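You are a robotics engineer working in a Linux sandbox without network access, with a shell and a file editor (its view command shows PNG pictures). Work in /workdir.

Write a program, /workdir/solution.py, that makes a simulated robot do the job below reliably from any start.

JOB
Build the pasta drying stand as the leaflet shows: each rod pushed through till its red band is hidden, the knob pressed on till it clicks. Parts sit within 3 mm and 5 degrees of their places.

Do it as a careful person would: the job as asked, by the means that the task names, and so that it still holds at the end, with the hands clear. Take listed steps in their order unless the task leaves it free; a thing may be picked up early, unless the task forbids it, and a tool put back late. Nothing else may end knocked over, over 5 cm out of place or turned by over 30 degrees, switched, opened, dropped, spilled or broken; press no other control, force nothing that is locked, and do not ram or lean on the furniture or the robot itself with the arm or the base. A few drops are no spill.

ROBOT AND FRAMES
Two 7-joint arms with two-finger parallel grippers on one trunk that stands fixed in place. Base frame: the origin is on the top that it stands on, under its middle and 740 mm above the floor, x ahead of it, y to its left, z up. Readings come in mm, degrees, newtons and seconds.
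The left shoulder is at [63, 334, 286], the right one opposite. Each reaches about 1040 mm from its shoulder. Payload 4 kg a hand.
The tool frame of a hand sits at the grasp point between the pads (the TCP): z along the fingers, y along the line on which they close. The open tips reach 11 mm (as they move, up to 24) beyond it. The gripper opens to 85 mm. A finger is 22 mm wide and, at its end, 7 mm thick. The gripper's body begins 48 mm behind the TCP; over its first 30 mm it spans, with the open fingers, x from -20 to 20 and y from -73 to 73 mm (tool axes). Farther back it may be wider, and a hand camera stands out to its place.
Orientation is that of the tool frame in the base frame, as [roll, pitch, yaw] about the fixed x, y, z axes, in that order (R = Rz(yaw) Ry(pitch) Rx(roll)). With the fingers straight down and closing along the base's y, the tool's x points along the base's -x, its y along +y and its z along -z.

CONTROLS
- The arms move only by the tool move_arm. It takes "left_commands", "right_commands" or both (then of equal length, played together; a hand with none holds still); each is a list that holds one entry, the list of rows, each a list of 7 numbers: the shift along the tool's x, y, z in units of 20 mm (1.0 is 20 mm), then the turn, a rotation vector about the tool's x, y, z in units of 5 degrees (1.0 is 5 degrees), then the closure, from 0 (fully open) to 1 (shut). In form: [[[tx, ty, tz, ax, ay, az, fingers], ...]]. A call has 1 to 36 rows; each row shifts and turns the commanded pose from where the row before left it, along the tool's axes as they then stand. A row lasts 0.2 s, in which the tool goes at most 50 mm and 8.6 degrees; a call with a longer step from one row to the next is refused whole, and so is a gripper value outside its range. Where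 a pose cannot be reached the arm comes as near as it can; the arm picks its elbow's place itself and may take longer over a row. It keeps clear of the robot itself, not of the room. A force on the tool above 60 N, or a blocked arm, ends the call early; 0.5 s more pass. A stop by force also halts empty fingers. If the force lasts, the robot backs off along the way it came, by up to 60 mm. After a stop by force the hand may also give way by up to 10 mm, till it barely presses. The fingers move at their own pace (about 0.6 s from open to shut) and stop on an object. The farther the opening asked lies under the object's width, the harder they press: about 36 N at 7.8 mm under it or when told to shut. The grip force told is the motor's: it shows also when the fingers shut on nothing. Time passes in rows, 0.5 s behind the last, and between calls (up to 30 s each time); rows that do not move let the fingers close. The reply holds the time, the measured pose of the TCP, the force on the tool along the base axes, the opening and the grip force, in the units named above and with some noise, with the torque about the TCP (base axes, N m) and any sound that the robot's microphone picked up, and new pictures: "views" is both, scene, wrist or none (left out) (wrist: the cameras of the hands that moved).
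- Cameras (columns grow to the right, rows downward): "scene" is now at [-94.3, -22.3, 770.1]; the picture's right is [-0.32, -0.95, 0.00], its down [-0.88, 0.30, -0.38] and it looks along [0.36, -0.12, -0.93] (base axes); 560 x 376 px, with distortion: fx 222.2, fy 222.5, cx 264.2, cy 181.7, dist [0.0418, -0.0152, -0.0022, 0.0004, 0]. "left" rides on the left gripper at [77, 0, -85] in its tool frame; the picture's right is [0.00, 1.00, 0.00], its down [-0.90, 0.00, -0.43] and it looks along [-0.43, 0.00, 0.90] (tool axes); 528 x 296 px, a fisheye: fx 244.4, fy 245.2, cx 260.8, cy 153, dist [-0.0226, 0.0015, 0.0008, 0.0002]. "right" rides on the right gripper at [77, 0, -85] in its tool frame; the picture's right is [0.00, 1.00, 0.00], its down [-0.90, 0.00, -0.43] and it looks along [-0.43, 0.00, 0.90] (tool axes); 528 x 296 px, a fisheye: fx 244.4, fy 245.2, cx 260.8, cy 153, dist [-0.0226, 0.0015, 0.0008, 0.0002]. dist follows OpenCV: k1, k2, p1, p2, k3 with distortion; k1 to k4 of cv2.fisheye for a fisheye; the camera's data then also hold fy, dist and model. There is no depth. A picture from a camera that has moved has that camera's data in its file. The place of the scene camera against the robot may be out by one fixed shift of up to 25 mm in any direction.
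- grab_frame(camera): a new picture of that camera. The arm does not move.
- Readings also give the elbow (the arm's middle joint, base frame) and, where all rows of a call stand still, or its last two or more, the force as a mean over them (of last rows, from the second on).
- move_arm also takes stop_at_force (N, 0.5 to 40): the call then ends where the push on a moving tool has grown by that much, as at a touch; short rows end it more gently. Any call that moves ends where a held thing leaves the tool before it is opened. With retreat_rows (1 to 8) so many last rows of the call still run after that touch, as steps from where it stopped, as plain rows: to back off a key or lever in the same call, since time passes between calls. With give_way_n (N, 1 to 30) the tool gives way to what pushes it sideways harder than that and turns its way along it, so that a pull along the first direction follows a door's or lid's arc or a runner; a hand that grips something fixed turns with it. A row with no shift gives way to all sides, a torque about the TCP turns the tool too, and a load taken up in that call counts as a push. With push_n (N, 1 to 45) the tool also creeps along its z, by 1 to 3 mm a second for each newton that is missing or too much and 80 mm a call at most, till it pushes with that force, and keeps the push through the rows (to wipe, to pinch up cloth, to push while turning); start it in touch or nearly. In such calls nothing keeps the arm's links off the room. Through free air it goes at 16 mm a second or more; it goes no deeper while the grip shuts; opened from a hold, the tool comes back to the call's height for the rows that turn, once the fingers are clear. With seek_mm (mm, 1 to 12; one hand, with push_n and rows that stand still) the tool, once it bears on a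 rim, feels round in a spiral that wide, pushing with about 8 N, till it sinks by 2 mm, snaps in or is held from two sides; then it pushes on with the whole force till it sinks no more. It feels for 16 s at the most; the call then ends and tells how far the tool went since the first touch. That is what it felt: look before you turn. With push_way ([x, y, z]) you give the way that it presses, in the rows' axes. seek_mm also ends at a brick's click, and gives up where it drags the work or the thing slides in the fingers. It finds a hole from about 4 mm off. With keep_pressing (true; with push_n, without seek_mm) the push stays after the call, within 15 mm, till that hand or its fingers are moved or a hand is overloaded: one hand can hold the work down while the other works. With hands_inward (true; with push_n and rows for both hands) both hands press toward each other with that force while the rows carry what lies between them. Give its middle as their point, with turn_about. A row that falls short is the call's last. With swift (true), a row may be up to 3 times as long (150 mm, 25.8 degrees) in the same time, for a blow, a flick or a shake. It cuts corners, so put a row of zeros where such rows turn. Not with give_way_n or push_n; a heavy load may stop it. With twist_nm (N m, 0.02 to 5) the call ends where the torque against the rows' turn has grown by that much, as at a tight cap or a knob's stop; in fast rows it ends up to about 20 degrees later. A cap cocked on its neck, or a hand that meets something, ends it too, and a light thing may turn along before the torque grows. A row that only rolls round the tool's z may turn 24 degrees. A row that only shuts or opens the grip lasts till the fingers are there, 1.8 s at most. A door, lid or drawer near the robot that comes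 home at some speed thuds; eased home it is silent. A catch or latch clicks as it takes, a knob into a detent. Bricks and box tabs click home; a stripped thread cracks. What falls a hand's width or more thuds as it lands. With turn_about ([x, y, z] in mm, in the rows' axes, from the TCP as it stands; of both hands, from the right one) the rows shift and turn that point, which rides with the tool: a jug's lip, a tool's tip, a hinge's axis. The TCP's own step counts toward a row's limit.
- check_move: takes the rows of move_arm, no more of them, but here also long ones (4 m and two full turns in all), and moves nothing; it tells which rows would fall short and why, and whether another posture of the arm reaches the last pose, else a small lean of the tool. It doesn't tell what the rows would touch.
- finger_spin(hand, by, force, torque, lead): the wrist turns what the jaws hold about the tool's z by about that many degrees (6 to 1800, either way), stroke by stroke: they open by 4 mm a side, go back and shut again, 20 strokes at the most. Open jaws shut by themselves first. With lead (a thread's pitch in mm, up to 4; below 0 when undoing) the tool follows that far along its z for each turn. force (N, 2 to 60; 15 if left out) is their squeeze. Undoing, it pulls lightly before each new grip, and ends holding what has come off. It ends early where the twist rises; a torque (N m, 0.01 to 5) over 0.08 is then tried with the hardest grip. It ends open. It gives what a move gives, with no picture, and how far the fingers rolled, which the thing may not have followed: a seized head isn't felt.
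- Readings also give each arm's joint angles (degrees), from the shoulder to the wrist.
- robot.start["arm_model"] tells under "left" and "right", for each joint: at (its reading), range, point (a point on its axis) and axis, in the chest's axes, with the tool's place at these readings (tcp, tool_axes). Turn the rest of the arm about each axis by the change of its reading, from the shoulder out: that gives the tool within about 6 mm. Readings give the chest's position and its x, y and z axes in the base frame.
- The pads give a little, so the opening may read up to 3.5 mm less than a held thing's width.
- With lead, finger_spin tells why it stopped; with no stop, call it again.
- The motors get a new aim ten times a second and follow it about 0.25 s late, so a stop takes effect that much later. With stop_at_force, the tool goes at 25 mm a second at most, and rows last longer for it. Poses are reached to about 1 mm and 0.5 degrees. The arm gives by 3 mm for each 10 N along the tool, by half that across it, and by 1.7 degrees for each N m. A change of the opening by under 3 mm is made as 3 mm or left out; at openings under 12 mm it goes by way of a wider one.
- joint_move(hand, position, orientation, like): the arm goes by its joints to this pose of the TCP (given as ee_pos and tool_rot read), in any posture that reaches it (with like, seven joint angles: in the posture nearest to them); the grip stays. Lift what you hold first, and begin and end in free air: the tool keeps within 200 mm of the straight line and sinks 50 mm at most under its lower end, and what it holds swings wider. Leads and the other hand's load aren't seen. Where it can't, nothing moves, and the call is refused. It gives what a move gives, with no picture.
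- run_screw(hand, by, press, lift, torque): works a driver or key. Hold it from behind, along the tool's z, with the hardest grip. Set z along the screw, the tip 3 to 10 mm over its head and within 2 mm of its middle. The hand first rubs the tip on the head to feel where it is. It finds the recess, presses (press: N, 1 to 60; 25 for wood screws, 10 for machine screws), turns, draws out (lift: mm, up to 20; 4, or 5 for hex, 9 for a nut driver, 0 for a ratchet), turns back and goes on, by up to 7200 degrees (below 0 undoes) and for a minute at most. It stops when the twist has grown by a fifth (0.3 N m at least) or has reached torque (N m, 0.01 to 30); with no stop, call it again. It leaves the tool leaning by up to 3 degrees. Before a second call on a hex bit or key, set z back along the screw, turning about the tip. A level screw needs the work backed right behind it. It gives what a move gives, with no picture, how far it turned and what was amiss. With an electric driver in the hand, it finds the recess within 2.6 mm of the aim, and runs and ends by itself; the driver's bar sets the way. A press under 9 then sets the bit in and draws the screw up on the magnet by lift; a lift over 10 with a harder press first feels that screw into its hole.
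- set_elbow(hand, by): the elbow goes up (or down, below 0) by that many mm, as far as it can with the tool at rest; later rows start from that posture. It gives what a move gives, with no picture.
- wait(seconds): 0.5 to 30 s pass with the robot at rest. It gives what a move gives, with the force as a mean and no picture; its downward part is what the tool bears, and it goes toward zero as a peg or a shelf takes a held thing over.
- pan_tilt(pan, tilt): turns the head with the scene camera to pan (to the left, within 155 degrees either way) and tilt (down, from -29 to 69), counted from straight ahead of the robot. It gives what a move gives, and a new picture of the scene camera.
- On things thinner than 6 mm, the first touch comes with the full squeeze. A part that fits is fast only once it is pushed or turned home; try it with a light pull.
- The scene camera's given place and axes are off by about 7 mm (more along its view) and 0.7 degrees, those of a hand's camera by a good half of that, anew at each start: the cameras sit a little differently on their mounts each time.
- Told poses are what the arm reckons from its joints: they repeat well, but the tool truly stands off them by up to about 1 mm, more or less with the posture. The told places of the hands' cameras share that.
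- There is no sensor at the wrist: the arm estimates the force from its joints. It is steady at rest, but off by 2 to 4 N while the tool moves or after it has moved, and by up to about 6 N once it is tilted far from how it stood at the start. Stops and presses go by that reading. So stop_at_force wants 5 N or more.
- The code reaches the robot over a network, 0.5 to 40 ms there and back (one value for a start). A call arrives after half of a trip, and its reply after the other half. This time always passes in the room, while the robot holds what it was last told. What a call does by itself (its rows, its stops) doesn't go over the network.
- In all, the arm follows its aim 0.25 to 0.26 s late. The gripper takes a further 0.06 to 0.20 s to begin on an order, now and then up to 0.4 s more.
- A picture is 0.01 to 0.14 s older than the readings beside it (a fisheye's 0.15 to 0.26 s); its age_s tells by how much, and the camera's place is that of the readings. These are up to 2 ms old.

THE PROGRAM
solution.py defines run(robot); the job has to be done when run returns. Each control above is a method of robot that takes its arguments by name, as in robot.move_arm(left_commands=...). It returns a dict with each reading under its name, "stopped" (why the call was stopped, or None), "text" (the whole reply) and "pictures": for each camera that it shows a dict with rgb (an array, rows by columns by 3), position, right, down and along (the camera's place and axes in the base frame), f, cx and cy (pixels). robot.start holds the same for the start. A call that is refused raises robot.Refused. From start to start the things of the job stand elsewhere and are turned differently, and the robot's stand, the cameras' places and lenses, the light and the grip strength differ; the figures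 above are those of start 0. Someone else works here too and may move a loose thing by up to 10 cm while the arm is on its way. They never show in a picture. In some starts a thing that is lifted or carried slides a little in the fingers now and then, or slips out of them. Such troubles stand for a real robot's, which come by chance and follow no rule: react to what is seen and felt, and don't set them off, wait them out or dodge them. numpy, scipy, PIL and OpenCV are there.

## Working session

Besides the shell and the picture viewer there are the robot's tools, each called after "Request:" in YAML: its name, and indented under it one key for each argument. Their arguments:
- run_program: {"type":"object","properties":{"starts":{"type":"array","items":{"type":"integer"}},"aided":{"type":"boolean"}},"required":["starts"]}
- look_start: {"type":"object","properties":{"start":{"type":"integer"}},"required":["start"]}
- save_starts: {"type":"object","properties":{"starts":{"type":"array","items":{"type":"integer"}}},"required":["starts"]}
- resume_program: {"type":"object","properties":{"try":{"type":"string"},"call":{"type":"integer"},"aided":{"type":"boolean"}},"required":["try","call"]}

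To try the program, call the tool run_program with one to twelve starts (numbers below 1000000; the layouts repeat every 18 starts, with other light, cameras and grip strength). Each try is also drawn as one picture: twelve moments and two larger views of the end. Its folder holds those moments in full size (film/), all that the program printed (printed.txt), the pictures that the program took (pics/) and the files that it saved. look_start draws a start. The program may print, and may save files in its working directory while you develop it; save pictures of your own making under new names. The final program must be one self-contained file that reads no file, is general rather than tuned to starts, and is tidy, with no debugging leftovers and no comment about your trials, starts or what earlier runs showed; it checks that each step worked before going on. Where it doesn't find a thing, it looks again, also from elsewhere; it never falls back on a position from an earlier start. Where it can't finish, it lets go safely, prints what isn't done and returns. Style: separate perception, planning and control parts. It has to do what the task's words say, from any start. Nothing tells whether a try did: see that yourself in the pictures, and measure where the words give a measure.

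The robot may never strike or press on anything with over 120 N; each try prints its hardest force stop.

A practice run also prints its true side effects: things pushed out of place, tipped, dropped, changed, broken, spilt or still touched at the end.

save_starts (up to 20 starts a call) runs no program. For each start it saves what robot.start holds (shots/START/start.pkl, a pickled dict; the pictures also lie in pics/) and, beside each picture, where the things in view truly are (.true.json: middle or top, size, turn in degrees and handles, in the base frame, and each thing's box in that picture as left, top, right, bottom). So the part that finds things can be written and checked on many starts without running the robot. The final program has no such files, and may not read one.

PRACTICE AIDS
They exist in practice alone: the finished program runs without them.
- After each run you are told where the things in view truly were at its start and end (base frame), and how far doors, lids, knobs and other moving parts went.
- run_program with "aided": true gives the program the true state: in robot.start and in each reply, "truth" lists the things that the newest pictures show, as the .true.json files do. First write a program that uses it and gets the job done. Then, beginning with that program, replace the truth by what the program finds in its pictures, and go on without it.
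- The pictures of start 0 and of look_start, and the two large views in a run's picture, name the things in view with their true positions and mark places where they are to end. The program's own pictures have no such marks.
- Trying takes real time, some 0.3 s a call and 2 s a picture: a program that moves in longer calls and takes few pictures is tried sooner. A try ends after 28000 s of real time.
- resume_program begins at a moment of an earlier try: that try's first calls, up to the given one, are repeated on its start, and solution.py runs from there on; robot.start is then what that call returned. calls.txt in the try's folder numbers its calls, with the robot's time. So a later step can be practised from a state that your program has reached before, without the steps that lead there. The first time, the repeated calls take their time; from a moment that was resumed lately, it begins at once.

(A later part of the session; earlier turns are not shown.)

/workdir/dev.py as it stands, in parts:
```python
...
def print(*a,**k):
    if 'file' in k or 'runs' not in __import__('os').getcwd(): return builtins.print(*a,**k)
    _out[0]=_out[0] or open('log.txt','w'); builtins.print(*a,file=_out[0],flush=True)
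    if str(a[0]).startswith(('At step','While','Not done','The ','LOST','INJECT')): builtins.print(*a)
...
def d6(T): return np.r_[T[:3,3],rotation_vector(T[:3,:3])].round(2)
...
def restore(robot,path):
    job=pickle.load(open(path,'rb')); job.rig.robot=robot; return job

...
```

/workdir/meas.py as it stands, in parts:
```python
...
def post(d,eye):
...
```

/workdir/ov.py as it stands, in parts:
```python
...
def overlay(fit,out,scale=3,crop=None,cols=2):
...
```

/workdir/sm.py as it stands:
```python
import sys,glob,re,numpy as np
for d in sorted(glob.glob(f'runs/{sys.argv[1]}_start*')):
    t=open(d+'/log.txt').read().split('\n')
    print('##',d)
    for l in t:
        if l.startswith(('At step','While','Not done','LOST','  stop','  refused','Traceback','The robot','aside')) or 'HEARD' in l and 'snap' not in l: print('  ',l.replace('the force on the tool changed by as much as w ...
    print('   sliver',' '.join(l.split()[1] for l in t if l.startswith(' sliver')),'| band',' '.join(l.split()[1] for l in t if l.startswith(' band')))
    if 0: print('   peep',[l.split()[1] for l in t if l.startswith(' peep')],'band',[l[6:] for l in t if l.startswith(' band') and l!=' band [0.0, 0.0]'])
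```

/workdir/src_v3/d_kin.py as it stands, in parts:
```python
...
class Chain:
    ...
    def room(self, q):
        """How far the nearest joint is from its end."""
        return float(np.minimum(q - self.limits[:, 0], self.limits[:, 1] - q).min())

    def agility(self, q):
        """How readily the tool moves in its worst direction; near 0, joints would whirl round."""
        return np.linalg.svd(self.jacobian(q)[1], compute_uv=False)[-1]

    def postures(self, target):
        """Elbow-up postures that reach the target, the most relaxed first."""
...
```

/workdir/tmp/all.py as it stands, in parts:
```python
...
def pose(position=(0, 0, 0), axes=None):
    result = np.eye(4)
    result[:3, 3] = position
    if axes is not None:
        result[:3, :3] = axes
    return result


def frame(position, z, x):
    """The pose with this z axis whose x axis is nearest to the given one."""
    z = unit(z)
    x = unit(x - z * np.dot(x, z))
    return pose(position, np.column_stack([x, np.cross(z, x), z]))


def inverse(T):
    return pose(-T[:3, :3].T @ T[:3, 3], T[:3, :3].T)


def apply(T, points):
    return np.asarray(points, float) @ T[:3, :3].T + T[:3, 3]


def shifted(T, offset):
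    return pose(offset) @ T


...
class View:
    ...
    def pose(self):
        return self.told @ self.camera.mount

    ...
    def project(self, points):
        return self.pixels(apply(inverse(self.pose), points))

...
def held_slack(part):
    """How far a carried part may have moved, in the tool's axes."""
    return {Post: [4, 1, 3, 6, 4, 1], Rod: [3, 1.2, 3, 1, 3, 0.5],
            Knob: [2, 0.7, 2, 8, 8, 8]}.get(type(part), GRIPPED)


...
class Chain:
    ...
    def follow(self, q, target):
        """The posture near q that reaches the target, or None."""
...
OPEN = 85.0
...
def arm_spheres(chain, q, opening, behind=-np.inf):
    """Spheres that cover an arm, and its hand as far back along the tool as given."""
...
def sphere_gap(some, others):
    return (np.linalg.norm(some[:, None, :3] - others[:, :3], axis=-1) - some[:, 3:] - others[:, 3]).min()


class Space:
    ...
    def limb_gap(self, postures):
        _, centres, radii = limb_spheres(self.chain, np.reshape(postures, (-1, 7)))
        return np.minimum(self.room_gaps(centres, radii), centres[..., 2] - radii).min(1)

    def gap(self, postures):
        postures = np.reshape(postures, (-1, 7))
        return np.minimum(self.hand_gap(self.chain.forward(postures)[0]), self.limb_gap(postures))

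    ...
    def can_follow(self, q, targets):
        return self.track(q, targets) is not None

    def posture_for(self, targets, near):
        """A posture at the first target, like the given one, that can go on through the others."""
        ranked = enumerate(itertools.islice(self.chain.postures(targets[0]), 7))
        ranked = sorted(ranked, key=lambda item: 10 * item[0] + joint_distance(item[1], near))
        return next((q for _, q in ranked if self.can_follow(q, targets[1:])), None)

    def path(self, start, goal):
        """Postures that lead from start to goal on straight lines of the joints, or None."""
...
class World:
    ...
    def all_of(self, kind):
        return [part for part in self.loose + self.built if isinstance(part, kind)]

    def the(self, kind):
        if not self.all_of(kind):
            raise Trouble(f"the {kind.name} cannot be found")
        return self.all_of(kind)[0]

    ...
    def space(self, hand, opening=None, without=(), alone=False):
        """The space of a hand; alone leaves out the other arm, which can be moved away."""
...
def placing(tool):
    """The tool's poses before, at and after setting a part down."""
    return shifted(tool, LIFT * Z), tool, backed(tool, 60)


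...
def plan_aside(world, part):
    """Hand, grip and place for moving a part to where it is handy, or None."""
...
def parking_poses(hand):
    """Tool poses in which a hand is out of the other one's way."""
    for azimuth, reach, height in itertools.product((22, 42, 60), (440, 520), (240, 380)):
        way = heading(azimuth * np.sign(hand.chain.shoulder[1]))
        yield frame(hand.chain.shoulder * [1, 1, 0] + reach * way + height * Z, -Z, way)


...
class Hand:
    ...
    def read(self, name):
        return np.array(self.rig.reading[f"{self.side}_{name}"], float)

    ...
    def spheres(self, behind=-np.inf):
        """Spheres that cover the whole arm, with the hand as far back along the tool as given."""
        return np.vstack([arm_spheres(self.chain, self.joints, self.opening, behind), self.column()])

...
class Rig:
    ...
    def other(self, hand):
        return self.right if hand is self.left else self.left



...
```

```bash
cd /workdir && python3 sm.py 032 && grep -h -E "^(rods|shift)" runs/032_*/log.txt | cut -c1-90
```

```text
## runs/032_start129
   sliver 2.3 1.62 1.37 0.78 1.41 1.8 1.43 1.59 1.0 1.47 | band 0.9 0.83 0.15 0.59 0.45 1.22 1.43 1.17 1.48
## runs/032_start134
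   aside knob [384.  54.  17.]
   sliver 1.38 1.72 0.73 2.03 0.94 2.09 2.32 1.93 1.47 1.43 2.73 1.51 | band 1.06 1.76 0.4 2.07 3.02 2.16 2.37 2.04 1.21 1.47
## runs/032_start137
     stop right stopped in row 4 (right hand): the held thing left the tool; the commanded pose is now the measured one 1.47 0.21 [-2.3 -2.6  0.6] 0.0 57
   At step 10: the rod did not come along.
   LOST rod [ 351.5 -602.    97.1]
   sliver 0.95 1.09 1.43 0.71 1.99 0.26 1.49 1.01 1.22 1.91 | band 0.72 1.07 0.88 0.89 2.01 1.44 1.91 1.4 1.71
## runs/032_start139
     stop right stopped in row 6 (right hand): F 2.66 0.18 [0.1 1.8 2.7] 28.4 564.3
   sliver 0.16 1.43 0.82 2.0 0.73 1.14 1.17 1.51 1.78 1.42 | band 1.92 0.95 1.66 1.04 1.11 0.66 1.73 1.22 1.73
## runs/032_start141
   aside knob [384.  90.  17.]
   At step 1: the fingers missed the knob.
   aside knob [360. 114.  17.]
   At step 1: the right arm has no free path to [359. 117.  89.].
   aside knob [408. 102.  17.]
   At step 1: the right arm has no free path to [409. 106.  89.].
   aside knob [408. 102.  17.]
     stop right stopped in row 3 (right hand): F 5.37 0.18 [-0.6 -2.   1.8] 33.3 256.3
     stop right stopped in row 12 (right hand): F 1.03 0.2 [ 0.6 -0.3 -2.4] 50.0 336.8
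   sliver 1.51 1.65 1.78 1.96 1.56 1.19 0.8 1.46 1.08 | band 1.37 1.79 1.47 1.79 1.61 2.04 1.16 1.36 1.9
## runs/032_start142
   aside rod [252. 102.   6.]
   aside knob [ 360. -354.   17.]
   At step 1: the fingers missed the knob.
   aside knob [ 336. -354.   17.]
     stop right stopped in row 3 (right hand): F 4.87 0.25 [-1.1 -0.1  0.8] 33.2 157.1
   aside rod [ 240. -774.    6.]
   sliver 1.82 0.77 1.29 1.17 1.16 1.4 0.62 1.31 0.31 1.17 | band 1.96 1.41 1.49 1.08 1.65 1.65 0.98 0.88 2.07
## runs/032_start143
   aside rod [ 312. -270.    6.]
   aside upper foot bar [276. 246.  15.]
     stop right stopped in row 12 (right hand): F 1.0 0.16 [ 0.7 -0.1 -1.7] 50.0 173.5
     stop left None 29.11 0.26 [ 2.4 -1.6 -0.9] 58.0 421.5
     stop right stopped in row 10 (right hand): F 5.36 0.3 [ 1.5 -1.8  0. ] 11.6 645.0
   sliver 1.36 0.47 0.92 1.21 1.15 2.03 1.02 1.22 1.5 | band 1.51 1.2 0.68 1.53 1.55 2.08 0.73 1.2 1.03
rods [ 0.58  0.6  -0.45 -0.25 -0.65 -0.53 -0.7  -0.6   0.44] ['88/102 28/28', '123/135 28/
rods [ 0.5  -0.34 -0.66 -0.28 -0.14 -0.76 -1.06 -0.43  0.7 ] ['85/99 28/28', '121/132 28/2
rods [ 0.47  0.41 -0.53  0.5   0.21  0.53  0.01  0.61  0.57] ['83/106 28/28 0/3', '104/128
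rods [ 0.33  0.47 -0.75  0.73  0.61  0.47  0.4   0.67  0.51] ['81/102 28/28', '113/133 27/
rods [ 0.01 -0.    0.33 -0.09  0.62  0.49 -0.26 -0.38  0.43] ['94/108 28/28', '118/136 28/
rods [-0.25 -0.67 -0.27 -0.29  0.54  0.46 -0.22 -0.22  0.18] ['82/95 21/21', '117/136 21/2
rods [ 0.19 -0.63 -0.69 -1.   -0.84 -0.92 -0.18 -0.66  0.14] ['54/111 23/28', '120/140 28/
rods [-0.63 -1.07 -0.42 -0.63 -0.05 -0.44  0.38  0.07  0.58] ['85/104 28/28', '119/137 28/
rods [ 0.09  0.19 -0.2   0.32 -0.   -0.1  -0.8   0.81  0.67] ['91/109 28/28 0/2', '110/130
rods [-0.01 -0.33 -0.23  0.04  0.19 -0.1  -0.33  0.58  0.31] ['89/108 28/28', '125/135 28/
rods [ 0.9  -0.32  0.35  0.04  0.09  0.32  0.08  1.04  0.78] ['95/106 28/28', '110/135 21/
rods [ 0.95 -0.22  0.35  0.45 -0.18  0.79  0.35  0.83  0.77] ['84/99 23/24', '110/134 28/2
rods [-0.02 -0.57 -0.68 -0.04  0.1   0.9  -0.21  0.21 -0.28] ['76/92 28/28 0/1', '109/128 
rods [-0.96 -1.24 -0.9  -0.18 -0.    0.75 -0.26  0.18 -0.24] ['78/99 28/28 0/2', '117/130 
```

View /workdir/runs/032_start141/film.png

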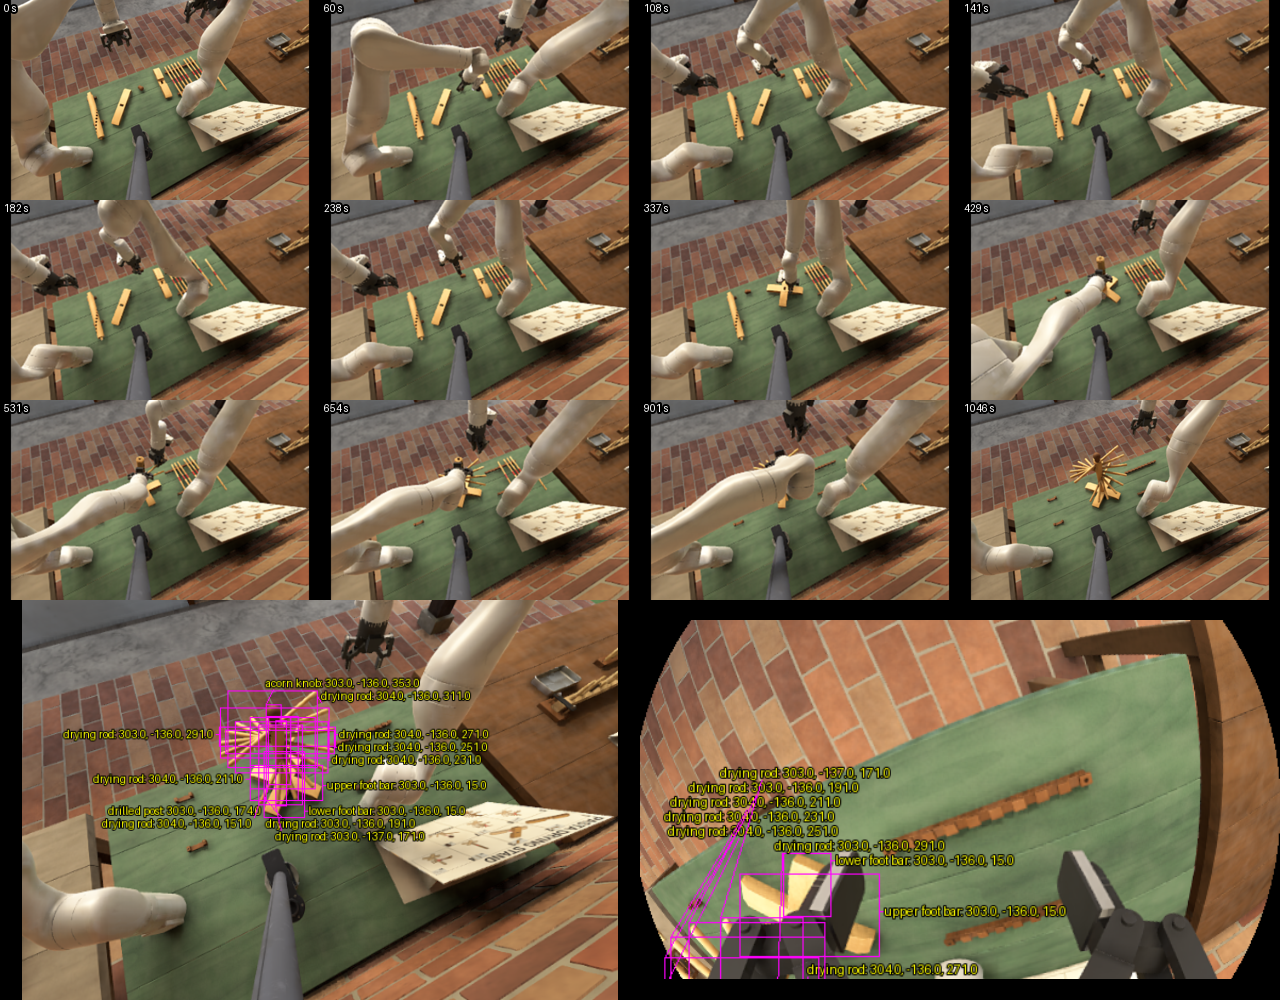

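```bash
cd /workdir && sed -n 1,60p runs/032_start141/log.txt | cut -c1-170 | grep -v "^found" ; cat > tmp/d1.py <<'EOF'
exec(open('dev.py').read())
job=restore(None,'runs/032_start141/trouble2.pkl'); w=job.world; hand=job.right
knob=w.the(Knob); print(d6(knob.pose), hand.joints, job.left.joints, job.left.pose[:3,3], hand.pose[:3,3])
for p in w.loose: print(p.name,p.centre)
EOF
python3 tmp/d1.py
```

```text
site [ 309. -156.    0.]
aside knob [384.  90.  17.]
take knob left [ 325. -135.   17.] 1.65 60 24.5
check knob [ 0.44  1.34 -0.13] 40/42
  opening 23.1
At step 1: the fingers missed the knob.
== TROUBLE 1 at 68.5
  swing right [  32.   10.    0.  105.   10.   83. -123.] None
aside knob [360. 114.  17.]
take knob right [ 424. -177.   17.] 1.63 60 94.9
check knob [ 0.53 -1.54  0.06] 35/38
 hold [ 0.99  0.25 -1.69 -5.62  2.76  0.01] 22/33 33.3
At step 1: the right arm has no free path to [359. 117.  89.].
== TROUBLE 2 at 116.6
  swing left [-60.  -4. -58. 117. -14.  66.  39.] None
  swing left [-57.  -8. -66. 117. -11.  61.  -5.] None
aside knob [408. 102.  17.]
take knob right [ 424. -178.   17.] 3.62 60 161.5
check knob [-1.53 -2.68 -0.97] 38/46
 hold [-1.8   0.72 -1.19 -1.91  5.7  28.89] 21/33 34.0
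At step 1: the right arm has no free path to [409. 106.  89.].
== TROUBLE 3 at 180.4
  swing left [-25.   9. -49. 100.  -9.  82.  74.] None
  swing left [ -1.  22. -36.  87.  -8.  99. 136.] None
  swing right [ 26.  33.  32.  89.  -1.  80. -33.] None
  swing right [  -1.   25.   32.   85.    7.   95. -113.] None
  swing right [  -9.   22.   33.   84.    9.  100. -136.] None
aside knob [408. 102.  17.]
take knob right [ 423. -183.   17.] 1.5 60 228.0
check knob [ 0.57 -1.44 -0.02] 39/40
 hold [ 1.01  0.35 -1.28 -5.93 -1.05  2.95] 26/35 33.3
 hold [ 0.43  0.09 -0.58 -1.66 -0.1   0.42] 25/33 33.3
  stop right stopped in row 3 (right hand): the force on the tool changed by as much as was asked; the commanded pose now lies on the row's line, as far along as the tool
check knob [-5.1  -4.53  0.2 ] 27/42
take lower foot bar left [ 310. -295.   15.] 0.0 74 259.6
  swing right [-22.  21.   0.  93.  -0.  66.   0.] None
check lower foot bar [-1.99  0.55 -0.  ] 88/88 28/28
 hold [ 2.13 -0.17  1.35  0.12  0.33  0.32] 56/58 18/28 50.0
  swing left [ 64.  56. -11.  59.  10.  67.   5.] None
  swing left [62. 52. -6. 67.  5. 62. 84.] None
  swing left [ 60.  49.   0.  73.   0.  58. 150.] None
 hold [-0.31  0.93 -0.36  0.09 -0.33  0.  ] 56/56 9/28 50.0
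check lower foot bar [ 0.16  1.06 -0.  ] 75/88 28/28
== step 1 done at 302.2 cpu 68
take upper foot bar right [256.  36.  15.] 0.0 74 302.2
  swing left [16. 31. -1. 71.  1. 78. 69.] None
  swing left [-22.  17.   0.  72.  -0.  90.   0.] None
check upper foot bar [ 1.44 -0.93 -0.  ] 74/90 28/28
 hold [ 0.59  0.52 -0.15 -0.52 -0.12 -0.2 ] 46/62 19/28 50.0
 upper [ 7.71 -0.86 63.76 -0.02 -0.04  0.05] 50/79 17/28 88/117 0/28
 upper [-4.43  0.26 24.13  0.06 -0.39 -0.53] 48/65 28/28 90/117 0/28
  stop right stopped in row 12 (right hand): the force on the tool changed by as much as was asked; the commanded pose now lies on the row's line, as far along as the too
 upper [-0.38  0.23 -0.04  0.14  0.12 -0.05] 48/64 28/28 94/117 7/28
== step 2 done at 340.0 cpu 69
take post left [269. 213.  27.] 0.0 62 340.0
check post [ 0.94  0.54 -0.05] 97/107 19/30 64/64
[  1.44   1.15   7.48  -2.52 126.63  -5.75] [ 30.2  36.2 -10.2 105.8  28.3  52.6  38.7] [-20.4  -3.7 -37.3 117.3  -4.   59.6 -15.2] [331.8 225.4 268.2] [ 422.1 -163.9   89.1]
lower foot bar [ 309.77 -295.11   15.  ]
upper foot bar [256.11  36.15  14.99]
post [268.5  212.68  26.83]
rod [ 275.41 -490.94   15.61]
rod [ 276.09 -433.01   17.9 ]
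rod [ 276.35 -577.35   19.4 ]
rod [ 276.2  -374.94   18.21]
rod [ 276.03 -548.24   17.89]
rod [ 275.79 -607.32   16.24]
rod [ 210.46 -700.94    6.16]
rod [ 275.99 -404.14   18.09]
rod [ 276.04 -462.16   18.04]
knob [1.44 1.15 7.48]
```

```bash
cd /workdir && cat src/d_kin.py | sed -n 1,101p && cat > tmp/d1.py <<'EOF'
exec(open('dev.py').read())
for k in (2,3):
    job=restore(None,f'runs/032_start141/trouble{k}.pkl'); w=job.world; hand=job.right
    knob=w.the(Knob); held=knob.pose; 
    knob.pose=hand.origin@held; knob.carrier=None; hand.part=None
    h,g,place=plan_aside(w,knob); print(h.side,apply(place,knob.middle),d6(g.hold),d6(held))
    for name,hold in (('planned',g.hold),('seen',held)):
        tool=place@inverse(hold); sp=w.space(hand,alone=True,without=[knob])
        print(name,d6(tool))
        for q in itertools.islice(hand.chain.postures(placing(tool)[0]),7): print('  ',q.round(),hand.chain.room(q).round(1),hand.chain.agility(q).round(2),sp.limb_gap(q),sp.can_follow(q,placing(tool)[1:]))
EOF
python3 tmp/d1.py
```

```text
# =============================================================================
# Planning: kinematics
# =============================================================================

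class Chain:
    """Forward and inverse kinematics of one arm."""

    def __init__(self, start, side):
        model = start["arm_model"][side]
        chest = pose(start["chest position"], np.array(start["chest axes"]).T)
        self.limits = np.array(model["range"], float)
        self.points = apply(chest, model["point"])
        self.axes = unit(np.array(model["axis"]) @ chest[:3, :3].T)
        self.tool = chest @ pose(model["tcp"], np.array(model["tool_axes"]).T)
        upright = self.forward(-np.array(model["at"], float))
        self.tool, self.points, self.axes = upright
        self.tool = frame(self.tool[:3, 3], self.tool[:3, 2], self.tool[:3, 0])
        self.shoulder = np.array([*self.points[0, :2], self.points[1, 2]])
        heights = [*self.points[[1, 3, 5], 2], self.tool[2, 3]]
        self.upper_arm, self.forearm, self.hand = np.diff(heights)
        self.signs = np.sign(self.axes[:, 1] + self.axes[:, 2])

    def forward(self, q):
        """Tool pose, joint points and joint axes; q may be a stack of postures."""
        q = np.asarray(q, float)
        stack = np.radians(q.reshape(-1, 7))
        turns = Rotation.from_rotvec((stack[..., None] * self.axes).reshape(-1, 3))
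        turns = turns.as_matrix().reshape(-1, 7, 3, 3)
        links = np.tile(np.eye(4), (len(stack), 7, 1, 1))
        links[..., :3, :3] = turns
        links[..., :3, 3] = self.points - np.einsum("njab,jb->nja", turns, self.points)
        for j in range(1, 7):
            links[:, j] = links[:, j - 1] @ links[:, j]
        points = np.einsum("njab,jb->nja", links[..., :3, :3], self.points) + links[..., :3, 3]
        axes = np.einsum("njab,jb->nja", links[..., :3, :3], self.axes)
        result = links[:, 6] @ self.tool, points, axes
        return tuple(r[0] for r in result) if q.ndim == 1 else result

    def jacobian(self, q):
        """The tool pose, and the tool's shift (in units of 300 mm) and turn by each joint."""
        tool, points, axes = self.forward(q)
        return tool, np.vstack([np.cross(axes, tool[:3, 3] - points).T / 300, axes.T])

    def follow(self, q, target):
        """The posture near q that reaches the target, or None."""
        q = np.array(q, float)
        for _ in range(25):
            tool, J = self.jacobian(q)
            error = np.r_[(target[:3, 3] - tool[:3, 3]) / 300,
                          np.radians(rotation_vector(target[:3, :3] @ tool[:3, :3].T))]
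            if np.linalg.norm(error) < 5e-4:
                return q
            step = np.degrees(J.T @ np.linalg.solve(J @ J.T + 2e-4 * np.eye(6), error))
            q += step * min(1.0, 15 / np.abs(step).max())
        return None

    def room(self, q):
        """How far the nearest joint is from its end."""
        return float(np.minimum(q - self.limits[:, 0], self.limits[:, 1] - q).min())

    def agility(self, q):
        """How readily the tool moves in its worst direction; near 0, joints would whirl round."""
        return np.linalg.svd(self.jacobian(q)[1], compute_uv=False)[-1]

    def postures(self, target):
        """Elbow-up postures that reach the target, the most relaxed first."""
        line = target[:3, 3] - self.hand * target[:3, 2] - self.shoulder
        reach, a, b = np.linalg.norm(line), self.upper_arm, self.forearm
        if not 245 < reach < a + b - 12:
            return
        line = line / reach
        up = unit(Z - line * line[2])
        lift = np.arccos((a * a + reach * reach - b * b) / (2 * a * reach))
        guesses = []
        for swivel in (0, 15, -15, 30, -30, 45, -45):
            upper = np.cos(lift) * line + np.sin(lift) * rotation(line * swivel) @ up
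            fore = unit(line * reach - upper * a)
            hinge = unit(np.cross(upper, fore))
            elbow = np.column_stack([np.cross(hinge, upper), hinge, upper])
            wrist = np.column_stack([np.cross(hinge, fore), hinge, fore])
            bend = np.degrees(np.arccos(upper @ fore))
            rest = wrist.T @ target[:3, :3] @ self.tool[:3, :3].T
            for flips in itertools.product((1, -1), repeat=2):
                q = self.signs * np.r_[zyz(elbow, flips[0]), bend, zyz(rest, flips[1])]
                if self.room(q) > 0 and max(abs(q[2]), abs(q[4])) < 125:
                    cost = (abs(swivel) + 0.25 * (abs(q[2]) + abs(q[4]))
                            + 2 * max(0, 25 - self.room(q)))
                    guesses.append((cost, q))
        for _, guess in sorted(guesses, key=lambda g: g[0]):
            q = self.follow(guess, target)
            if q is not None and self.room(q) > 3:
                yield q


def zyz(matrix, flip):
    """Euler angles about z, y, z; flip is the sign of the middle one."""
    return np.degrees([np.arctan2(flip * matrix[1, 2], flip * matrix[0, 2]),
                       flip * np.arccos(np.clip(matrix[2, 2], -1, 1)),
                       np.arctan2(flip * matrix[2, 1], -flip * matrix[2, 0])])

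right [408. 102.  17.] [  0.     0.     8.97  31.06 113.68 -34.51] [  1.44   1.15   7.48  -2.52 126.63  -5.75]
planned [408.21 105.88  25.08 136.01  79.09 -19.65]Traceback (most recent call last):
  File "/workdir/tmp/d1.py", line 10, in <module>
    for q in itertools.islice(hand.chain.postures(placing(tool)[0]),7): print('  ',q.round(),hand.chain.room(q).round(1),hand.chain.agility(q).round(2),sp.limb_gap(q),sp.can_follow(q,placing(tool)[1:]))
                                                                                             ^^^^^^^^^^^^^^^^^^^^^^^^
AttributeError: 'float' object has no attribute 'round'
```

```bash
cd /workdir && grep -n -B6 -A3 "no free path" runs/025_start109/log.txt | cut -c1-150; sed -i 's/hand.chain.room(q).round(1)/round(hand.chain.room(q),1)/' tmp/d1.py && python3 tmp/d1.py; ls runs/025_start109/*.pkl; grep -n -A6 "^take knob" runs/03[2]_*/log.txt runs/026_*/log.txt | grep " hold" | cut -c1-120
```

```text
right [408. 102.  17.] [  0.     0.     8.97  31.06 113.68 -34.51] [  1.44   1.15   7.48  -2.52 126.63  -5.75]
planned [408.21 105.88  25.08 136.01  79.09 -19.65]
   [58. 63.  0. 47. 12. 93.  1.] 24.0 0.26 [103.93] True
   [64. 63. 17. 47. -1. 92.  7.] 24.7 0.26 [98.78] True
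   [ 52.  64. -17.  46.  25.  95.  -6.] 21.9 0.26 [108.1] True
   [ 69.  65.  33.  47. -14.  93.  14.] 23.8 0.26 [94.89] True
   [ 48.  67. -33.  46.  38.  99. -12.] 18.4 0.26 [112.25] True
   [ 73.  68.  49.  48. -27.  96.  21.] 21.3 0.26 [91.49] True
   [ 44.  70. -48.  45.  51. 103. -16.] 13.9 0.27 [115.63] True
seen [406.25 105.08  23.84  97.74 111.94 -30.93]
   [ 63.  69.   0.  39.  21. 102.  34.] 15.2 0.23 [99.82] True
   [ 67.  69.  16.  39.   9. 100.  39.] 16.7 0.23 [96.43] True
   [ 58.  70. -16.  38.  34. 104.  29.] 12.6 0.23 [104.24] True
   [ 72.  71.  32.  40.  -4. 100.  45.] 16.9 0.22 [92.8] True
   [ 76.  73.  47.  40. -17. 101.  51.] 15.8 0.23 [90.38] True
   [ 55.  72. -32.  38.  47. 108.  24.] 9.0 0.23 [107.86] True
   [ 52.  75. -47.  38.  60. 112.  21.] 4.6 0.23 [110.57] False
right [408. 102.  17.] [  0.     0.     8.97 -11.19 102.04  -8.98] [ -1.     1.24   7.97  -2.81 112.54 -21.62]
planned [408.29 103.92  25.76 129.87 111.65 -14.2 ]
   [54. 53.  0. 64.  6. 74. 25.] 43.3 0.32 [104.4] True
   [63. 54. 18. 65. -9. 74. 34.] 43.1 0.32 [98.66] True
   [ 46.  55. -18.  64.  20.  76.  16.] 41.3 0.33 [110.15] True
   [ 70.  56.  36.  65. -23.  76.  44.] 40.6 0.32 [92.48] True
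   [ 39.  58. -36.  64.  34.  80.   7.] 37.2 0.33 [115.12] True
   [ 76.  61.  52.  66. -36.  81.  52.] 36.0 0.33 [88.35] True
   [ 34.  63. -52.  63.  47.  86.   1.] 31.4 0.33 [118.57] True
seen [408.32 106.11  24.   137.59  91.81 -26.62]
   [54. 63.  0. 47.  5. 92. 13.] 24.7 0.26 [106.45] True
   [60. 63. 17. 47. -8. 92. 19.] 24.6 0.26 [102.26] True
   [ 49.  64. -17.  46.  18.  94.   6.] 23.4 0.26 [110.88] True
   [ 65.  65.  33.  48. -21.  94.  26.] 22.9 0.26 [97.52] True
   [ 44.  66. -33.  46.  31.  96.  -0.] 20.6 0.26 [114.75] True
   [ 70.  68.  49.  48. -33.  97.  32.] 19.6 0.26 [94.51] True
   [ 40.  70. -48.  45.  44. 100.  -6.] 16.7 0.27 [117.92] True
runs/025_start109/step12.pkl
runs/025_start109/step13.pkl
runs/025_start109/step2.pkl
runs/025_start109/step3.pkl
runs/025_start109/trouble1.pkl
runs/025_start109/trouble2.pkl
runs/025_start109/trouble3.pkl
runs/025_start109/trouble4.pkl
runs/032_start129/log.txt-208- hold [-0.81 -0.11 -0.25  2.19  1.91 -0.02] 25/40 33.5
runs/032_start129/log.txt-209- hold [ 0.83  0.06  0.63 -1.3   0.14 -0.4 ] 19/39 33.5
runs/032_start129/log.txt-210- hold [ 1.05  0.08  0.77 -1.74  0.1  -0.32] 19/39 33.5
runs/032_start134/log.txt-6- hold [ 0.07  0.33 -0.09 -6.53 -1.06  0.99] 27/35 33.4
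runs/032_start134/log.txt-7- hold [-0.12  0.02 -0.29 -0.6   0.48 -0.56] 28/37 33.4
runs/032_start134/log.txt-222- hold [ 0.16  0.36 -0.11 -7.39 -1.09  0.22] 29/38 32.3
runs/032_start134/log.txt-223- hold [ 1.2   0.09  0.74 -1.54  1.34 -1.31] 30/38 32.3
runs/032_start137/log.txt-214- hold [ 0.22  0.42  0.57 -7.92 -2.85  1.91] 25/35 33.5
runs/032_start139/log.txt-204- hold [-0.3   0.45  0.74 -7.41 -4.51  3.52] 18/33 33.6
runs/032_start139/log.txt-205- hold [ 0.67 -0.23  0.68  4.56 -0.86 -2.07] 21/35 33.6
runs/032_start141/log.txt-14- hold [ 0.99  0.25 -1.69 -5.62  2.76  0.01] 22/33 33.3
runs/032_start141/log.txt-23- hold [-1.8   0.72 -1.19 -1.91  5.7  28.89] 21/33 34.0
runs/032_start141/log.txt-35- hold [ 1.01  0.35 -1.28 -5.93 -1.05  2.95] 26/35 33.3
runs/032_start141/log.txt-36- hold [ 0.43  0.09 -0.58 -1.66 -0.1   0.42] 25/33 33.3
runs/032_start141/log.txt-240- hold [ 0.08  0.33 -1.29 -7.02  0.33  0.21] 12/32 33.3
runs/032_start141/log.txt-241- hold [ 3.77  0.35 -7.48 -9.5  -1.92 -0.13] 16/33 33.3
runs/032_start141/log.txt-242- hold [-2.07 -0.29  2.    1.88 -3.72 -1.67] 13/37 33.3
runs/032_start142/log.txt-19- hold [-0.2   0.21 -0.91 -4.59 -0.53 -0.  ] 19/27 33.2
runs/032_start142/log.txt-20- hold [ 0.5   0.1  -0.72 -2.06  1.11 -0.2 ] 13/26 33.2
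runs/032_start142/log.txt-21- hold [ 0.66  0.15 -1.06 -3.17  1.49 -0.29] 13/26 33.2
runs/032_start142/log.txt-232- hold [-0.6   0.3  -0.21 -6.2  -1.5   0.08] 12/35 33.6
runs/032_start142/log.txt-233- hold [ 0.07  0.38 -1.91 -8.46  0.06 -0.2 ] 11/33 33.6
runs/032_start142/log.txt-234- hold [-0.57 -0.18 -1.43  3.34 -1.79  0.52] 13/38 33.6
runs/032_start142/log.txt-235- hold [-2.43 -0.23 -2.41  4.88 12.86 -1.52] 18/34 33.6
runs/032_start143/log.txt-228- hold [ 0.67  0.16 -1.12 -3.04  1.4   1.2 ] 24/37 33.6
runs/032_start143/log.txt-229- hold [ 2.12 -0.31 -0.92  5.56  0.38 -1.38] 25/37 33.6
runs/026_start108/log.txt-219- hold [ 0.1  -0.06 -0.12  1.22 -0.52  0.26] 30/44 33.6
runs/026_start110/log.txt-6- hold [  2.07   0.29   0.1   -6.93 -18.84  -2.03] 18/40 33.7
runs/026_start110/log.txt-7- hold [  4.16   0.81   0.24  -8.57 -27.35  14.51] 22/41 33.7
runs/026_start110/log.txt-8- hold [ 0.32  0.05 -0.2  -0.39 -1.91 -0.48] 18/42 33.7
runs/026_start110/log.txt-9- hold [-0.93 -0.01 -0.07 -2.06  7.53 -0.79] 17/42 33.7
runs/026_start110/log.txt-205- hold [ 2.3   0.34 -0.72 -5.2  -8.07  4.3 ] 17/33 33.2
runs/026_start110/log.txt-206- hold [ 1.35  0.18 -0.47 -3.73  3.34 -0.03] 15/36 33.2
runs/026_start110/log.txt-207- hold [ 1.66  0.24 -0.66 -4.86  4.14 -0.02] 15/35 33.2
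runs/026_start113/log.txt-187- hold [-0.23 -0.01 -0.02  0.13 -0.18  0.41] 26/43 33.7
runs/026_start113/log.txt-188- hold [ 0.78 -0.19 -2.47  4.25  2.89 -2.21] 28/43 33.7
runs/026_start114/log.txt-6- hold [  0.08   0.34  -0.17 -11.27  -2.63  -9.43] 16/31 33.6
runs/026_start114/log.txt-7- hold [ 0.09  0.2   0.31  0.91  3.53 12.52] 23/32 33.6
runs/026_start114/log.txt-236- hold [  0.09   0.51  -0.04 -10.59   0.24   0.01] 17/24 32.8
runs/026_start114/log.txt-237- hold [ 1.52 -0.35  0.51  7.58  3.8  -1.06] 17/33 32.8
runs/026_start115/log.txt-6- hold [-0.02  0.13  0.21 -2.43  2.59  1.08] 20/35 33.6
runs/026_start115/log.txt-7- hold [-0.11  0.07  0.06 -1.26 -0.48  0.43] 19/35 33.6
runs/026_start115/log.txt-208- hold [ 0.26  0.14  0.52 -2.63  0.19  1.01] 21/33 33.6
runs/026_start115/log.txt-210- hold [ 1.18 -0.12  0.8   2.46 -1.47 -1.2 ] 21/35 33.6
runs/026_start120/log.txt-204- hold [ 0.04  0.4   0.22 -7.86  2.18  1.34] 24/34 33.5
runs/026_start120/log.txt-205- hold [ 0.31  0.09  0.2  -1.55 -0.77  0.98] 15/40 33.5
runs/026_start120/log.txt-206- hold [ 10.96   1.28  -8.3  -19.43  -0.17  18.95] 14/35 33.5grep: runs/025_start109/log.txt: No such file or directory
```

```bash
cd /workdir && cat > tmp/d1.py <<'EOF'
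exec(open('dev.py').read())
for f,side,tgt in (('032_start141/trouble2',1,(359,117,89)),('032_start141/trouble3',1,(409,106,89))):
    job=restore(None,f'runs/{f}.pkl'); w=job.world; hand=job.hands[side]; other=job.rig.other(hand)
    knob=w.the(Knob); held=knob.pose; 
    knob.pose=hand.origin@held; knob.carrier=None; hand.part=None
    h,g,place=plan_aside(w,knob); hand.part=knob; knob.pose=held; knob.carrier=hand.side
    tool=place@inverse(held); tool=shifted(tool,np.array(tgt)-placing(tool)[0][:3,3]); tools=placing(tool)
    goal=w.space(hand,alone=True).posture_for(tools,hand.joints); print(goal, other.pose[:3,3], other.joints)
    stops = [goal, *(hand.chain.follow(goal, tool) for tool in tools[1:])]
    needed = np.vstack([arm_spheres(hand.chain, q, OPEN) for q in stops if q is not None])
    print('gap',sphere_gap(other.spheres(), needed))
    space=w.space(other); print('other gap',space.gap(other.joints))
    for t in parking_poses(other):
        q=space.posture_for([t],other.joints)
        if q is not None: print(t[:3,3].round(),q.round(),space.gap(q).round(),round(sphere_gap(arm_spheres(other.chain,q,OPEN),needed)),space.path(other.joints,q) is not None)
    sp,route=job.route(hand,tools); print(route, sp.gap([hand.joints,goal]))
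EOF
python3 tmp/d1.py; awk '$1>100 && $1<120' runs/032_start141/joints.txt | cut -c1-200
```

```text
[ 66.84  67.45   0.01  42.93  19.3  100.88  29.27] [331.8 225.4 268.2] [-20.4  -3.7 -37.3 117.3  -4.   59.6 -15.2]
gap -64.29195078103695
other gap [100.67]
[468. 495. 240.] [-22.  21.   0.  93.  -0.  66.   0.] [11.] 123 True
[468. 495. 380.] [-22.  17.   0.  72.  -0.  90.   0.] [87.] 127 True
[542. 525. 240.] [-22.  32.   0.  76.  -0.  72.   0.] [81.] 103 True
[542. 525. 380.] [-22.  30.   0.  53.  -0.  97.   0.] [83.] 107 True
[387. 624. 240.] [-42.  21.   0.  93.  -0.  66.   0.] [-13.] 133 False
[387. 624. 380.] [-42.  17.   0.  72.  -0.  90.   0.] [84.] 136 True
[446. 678. 240.] [-42.  32.   0.  76.  -0.  72.   0.] [-13.] 125 False
[446. 678. 380.] [-42.  30.   0.  53.  -0.  97.   0.] [73.] 127 True
[280. 711. 240.] [-60.  21.   0.  93.  -0.  66.   0.] [-13.] 143 False
[280. 711. 380.] [-60.  17.   0.  72.  -0.  90.   0.] [83.] 144 True
[320. 780. 240.] [-60.  32.   0.  76.  -0.  72.   0.] [-13.] 139 False
[320. 780. 380.] [-60.  30.   0.  53.  -0.  97.   0.] [68.] 140 True
None [ 63.2  -64.29]
[54.1  62.68  0.01 46.48  5.28 92.33 12.57] [331.6 224.9 267.6] [-54.3  -7.6 -65.  117.1 -10.2  60.4  -6.3]
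gap -31.556865793060446
other gap [108.42]
[468. 495. 240.] [-45.  25. -33.  92.  14.  67. -13.] [11.] 157 True
[468. 495. 380.] [-44.  21. -34.  71.  11.  91. -10.] [83.] 155 True
[542. 525. 240.] [-36.  34. -25.  75.  14.  74. -11.] [71.] 203 True
[542. 525. 380.] [-22.  30.   0.  53.  -0.  97.   0.] [83.] 203 True
[387. 624. 240.] [-65.  25. -33.  92.  14.  67. -13.] [-13.] 292 False
[387. 624. 380.] [-42.  17.   0.  72.  -0.  90.   0.] [84.] 277 True
[446. 678. 240.] [-42.  32.   0.  76.  -0.  72.   0.] [-13.] 269 False
[446. 678. 380.] [-42.  30.   0.  53.  -0.  97.   0.] [73.] 270 True
[280. 711. 240.] [-60.  21.   0.  93.  -0.  66.   0.] [-13.] 290 False
[280. 711. 380.] [-60.  17.   0.  72.  -0.  90.   0.] [83.] 290 True
[320. 780. 240.] [-60.  32.   0.  76.  -0.  72.   0.] [-13.] 291 False
[320. 780. 380.] [-60.  30.   0.  53.  -0.  97.   0.] [68.] 291 True
None [ 63.99 -22.16]
108.4 [331.8, 225.5, 268.2] [-20.4, -3.7, -37.3, 117.3, -4.0, 59.6, -15.2] [418.9, -143.5, 110.3] [33.3, 35.2, -10.4, 102.7, 27.2, 57.4, 38.1] 85.3 85.3 
109.8 [331.8, 225.4, 268.3] [-20.4, -3.7, -37.3, 117.3, -4.0, 59.6, -15.2] [421.6, -160.6, 70.8] [31.8, 38.4, -9.0, 106.3, 29.3, 50.2, 36.7] 85.3 59.8 
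112.4 [331.8, 225.4, 268.2] [-20.4, -3.7, -37.3, 117.3, -4.0, 59.6, -15.2] [423.8, -176.0, 25.2] [31.5, 43.2, -6.6, 108.9, 32.6, 42.8, 34.0] 85.3 59.8 
114.2 [331.8, 225.4, 268.2] [-20.4, -3.7, -37.3, 117.3, -4.0, 59.6, -15.2] [423.9, -176.3, 25.7] [31.4, 42.9, -6.6, 109.3, 32.7, 42.2, 34.0] 85.3 33.3 
115.1 [331.8, 225.4, 268.2] [-20.4, -3.7, -37.3, 117.3, -4.0, 59.6, -15.2] [423.7, -176.3, 37.9] [30.9, 41.4, -7.3, 109.1, 32.0, 43.8, 34.9] 85.3 33.3 
116.6 [331.8, 225.4, 268.2] [-20.4, -3.7, -37.3, 117.3, -4.0, 59.6, -15.2] [422.1, -163.9, 89.1] [30.2, 36.2, -10.2, 105.8, 28.3, 52.6, 38.7] 85.3 33.3 
118.0 [331.8, 225.4, 268.2] [-20.4, -3.7, -37.3, 117.3, -4.0, 59.6, -15.2] [422.1, -164.0, 89.1] [30.2, 36.2, -10.2, 105.8, 28.3, 52.6, 38.7] 85.3 33.3 
119.0 [331.8, 225.4, 268.2] [-20.4, -3.7, -37.3, 117.3, -4.0, 59.6, -15.2] [424.3, -176.4, 91.0] [28.8, 35.5, -10.0, 106.8, 28.6, 51.9, 39.9] 85.3 33.3 
```

```bash
cd /workdir && cat ov.py | head -30; for s in 141 142; do grep -A14 "^take knob" runs/032_start$s/log.txt | tail -16 | cut -c1-150; done; cat > tmp/d2.py <<'EOF'
exec(open('dev.py').read())
from PIL import Image
ims=[]
for d in sorted(glob.glob('runs/032_*'))[:6]:
    job=restore(None,d+'/step13.pkl'); knob=job.world.the(Knob)
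    row=[]
    for v in job.views[:4]:
        T=v.tools; side=job.views[0].camera.side
        c=apply(T[side],[0,0,8]); p=v.project(c[None])[0].round().astype(int)
        r=60 if v is job.views[0] else 40
        im=Image.fromarray(np.uint8(v.rgb)).crop((p[0]-r,p[1]-r,p[0]+r,p[1]+r)).resize((200,200),Image.BICUBIC); row.append(np.array(im))
    ims.append(np.vstack(row))
Image.fromarray(np.hstack(ims)).save('tmp/m.png')
EOF
python3 tmp/d2.py
```

```text
exec(open('/workdir/dev.py').read())
def overlay(fit,out,scale=3,crop=None,cols=2):
    ims=[]
    for vi,v in enumerate(fit.views):
        im=cv2.resize(np.uint8(v.rgb[...,::-1]*(0.55+0.45*v.clear[...,None])),None,fx=scale,fy=scale,interpolation=cv2.INTER_CUBIC)
        for m in fit.matches:
            if m.view is not v or not len(m.points): continue
            p=copy.copy(m.part)
            L=fit.base_in_camera(v,m.part)@m.part.pose
            px=v.pixels(apply(L,m.points)); miss=((px-m.edges)*m.normals).sum(1)+fit.change[fit.slots[v]][6]
            for q,f,e in zip(px,m.found,miss):
                c=(0,255,0) if f and abs(e)<0.5 else (0,255,255) if f and abs(e)<0.9 else (0,0,255) if f else (255,0,255)
                cv2.circle(im,tuple(np.int32(((q+0.5)*scale-0.5)*16)),20,c,-1,cv2.LINE_AA,4)
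        if crop is not None:
            c=crop[vi] if isinstance(crop,list) else crop
            im=im[c[1]*scale:c[3]*scale,c[0]*scale:c[2]*scale]
        ims.append(im)
    h=max(i.shape[0] for i in ims); w=max(i.shape[1] for i in ims)
    ims=[np.pad(i,((0,h-i.shape[0]),(0,w-i.shape[1]),(0,0))) for i in ims]
    cols=min(cols,len(ims))
    while len(ims)%cols: ims.append(np.zeros_like(ims[0]))
    cv2.imwrite(out,np.vstack([np.hstack(ims[i:i+cols]) for i in range(0,len(ims),cols)]))
def d6(T): return np.r_[T[:3,3],rotation_vector(T[:3,:3])].round(2)
def refresh(views):
    for v in views: v.table,v.wood,v.warm,v.brown,v.red=v.materials()
    return views
--
take knob right [403.  97.  17.] 1.5 60 962.3
  swing left [117. -23. 111.  76.  20.  89. -16.] None
  swing left [118. -25. 120.  74.  21.  93. -17.] None
check knob [-0.24  0.27  0.28] 26/42
 hold [ 0.08  0.33 -1.29 -7.02  0.33  0.21] 12/32 33.3
 hold [ 3.77  0.35 -7.48 -9.5  -1.92 -0.13] 16/33 33.3
 hold [-2.07 -0.29  2.    1.88 -3.72 -1.67] 13/37 33.3
 hold [-1.15 -0.56 -0.26  1.88  0.56 -3.82] 15/35 33.3
  swing left [118.   7.  58.  77.  34.  83.  61.] None
  swing left [118.  17.  40.  78.  38.  79.  86.] None
 view [-161.75   17.27   42.8 ]
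 view [ 87.21 121.2   80.23]
 line [-2.    0.02  4.63  3.13 19.16  2.57] [-5.13 -2.23 29.19 -4.18 15.15  0.56] ['59/108', '105/158 0/6']
 line [-0.07 -0.11  0.45  1.5  -0.29 -0.91] [-0.58 -0.3  19.11 -0.08 -0.23 -0.  ] ['86/142', '162/249 0/13']
 on pin 5.34 [-2.2  1.5  0.2]
--
take knob right [ 331. -349.   17.] 1.52 60 874.5
check knob [-0.58  0.13 -0.48] 30/42
 hold [-0.6   0.3  -0.21 -6.2  -1.5   0.08] 12/35 33.6
 hold [ 0.07  0.38 -1.91 -8.46  0.06 -0.2 ] 11/33 33.6
 hold [-0.57 -0.18 -1.43  3.34 -1.79  0.52] 13/38 33.6
 hold [-2.43 -0.23 -2.41  4.88 12.86 -1.52] 18/34 33.6
 view [-152.51   49.36   42.18]
 view [117.97 107.11  45.47]
 line [-0.33  0.43  1.23 -2.13  0.53  5.35] [ 1.35  0.47 34.1  -5.19 13.18  0.6 ] ['56/101', '82/166']
 line [ 0.05  0.03  0.34 -0.46 -1.02 -0.13] [-0.05 -0.39 19.96  0.44 -1.1   0.  ] ['72/129', '128/259 0/1']
 on pin 6.47 [-2.6  2.7 -0.1]
  press 2 1.9 -1.23
  press 4 6.1 -1.43
  press 6 11.8 -1.73
  HEARD heard: snap 926.0
```

View /workdir/tmp/m.png

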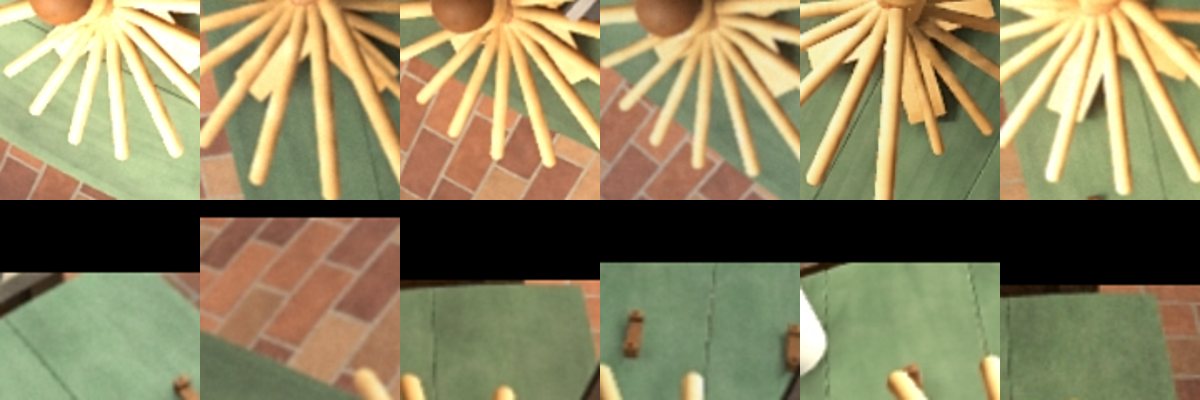

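```bash
cd /workdir && cat > tmp/d2.py <<'EOF'
exec(open('ov.py').read())
from PIL import Image
ims=[]
for d in sorted(glob.glob('runs/026_*'))[:3]+sorted(glob.glob('runs/025_*'))[:3]:
    job=restore(None,d+'/step13.pkl'); w=job.world; knob=copy.copy(w.the(Knob)); post=copy.copy(w.the(Post))
    v0=job.views[0]; side=v0.camera.side
    seat=frame(apply(post.pose, KNOB_ON_POST[:3, 3]),Z,X)
    knob.carrier=side; knob.pose=inverse(job.views[-1].tools[side])@shifted(seat,20*Z)
    f=Fit({knob:held_slack(knob),post:[3,3,1,.2,.2,.5]},job.views,4.,among=[knob,post,*w.all_of(Rod)])
    print(d,[ (int(m.found.sum()),len(m.found)) for m in f.matches if m.part is knob])
    crops=[]
    for v in job.views:
        c=apply(v.tools[side],knob.centre); p=v.project(c[None])[0].round().astype(int); r=66 if v is v0 else 44
        crops.append([p[0]-r,max(0,p[1]-r),p[0]+r,min(296,p[1]+r)])
    row=[]
    for i in range(2):
        g=copy.copy(f); g.views=[job.views[i]]; overlay(g,'tmp/o.png',3,crops[i],1); row.append(np.array(Image.open('tmp/o.png').resize((260,260),Image.BICUBIC)))
    ims.append(np.vstack(row))
Image.fromarray(np.hstack(ims)).save('tmp/m.png')
EOF
python3 tmp/d2.py
```

```text
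runs/026_start108 [(24, 41), (40, 40), (26, 31), (26, 32)]Traceback (most recent call last):
  File "/workdir/tmp/d2.py", line 17, in <module>
    g=copy.copy(f); g.views=[job.views[i]]; overlay(g,'tmp/o.png',3,crops[i],1); row.append(np.array(Image.open('tmp/o.png').resize((260,260),Image.BICUBIC)))
                                            ~~~~~~~^^^^^^^^^^^^^^^^^^^^^^^^^^^^
  File "<string>", line 16, in overlay
IndexError: invalid index to scalar variable.
```

View /workdir/tmp/m.png

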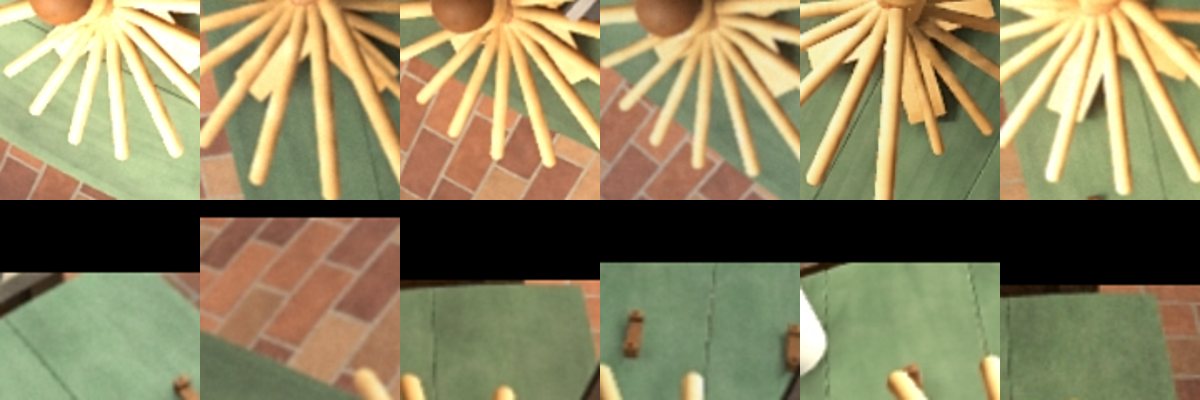

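```bash
cd /workdir && sed -i 's/3,crops\[i\],1)/3,tuple(crops[i]),1)/' tmp/d2.py && python3 tmp/d2.py
```

```text
runs/026_start108 [(24, 41), (40, 40), (26, 31), (26, 32)]
runs/026_start110 [(20, 33), (32, 39), (30, 39), (28, 38)]
runs/026_start113 [(34, 43), (27, 31), (39, 39), (37, 40)]
runs/025_start109 [(19, 42), (23, 29), (39, 42), (36, 41)]
runs/025_start112 [(22, 33), (28, 40), (35, 42), (32, 39)]
runs/025_start117 [(25, 37), (35, 39), (32, 38), (30, 37)]
```

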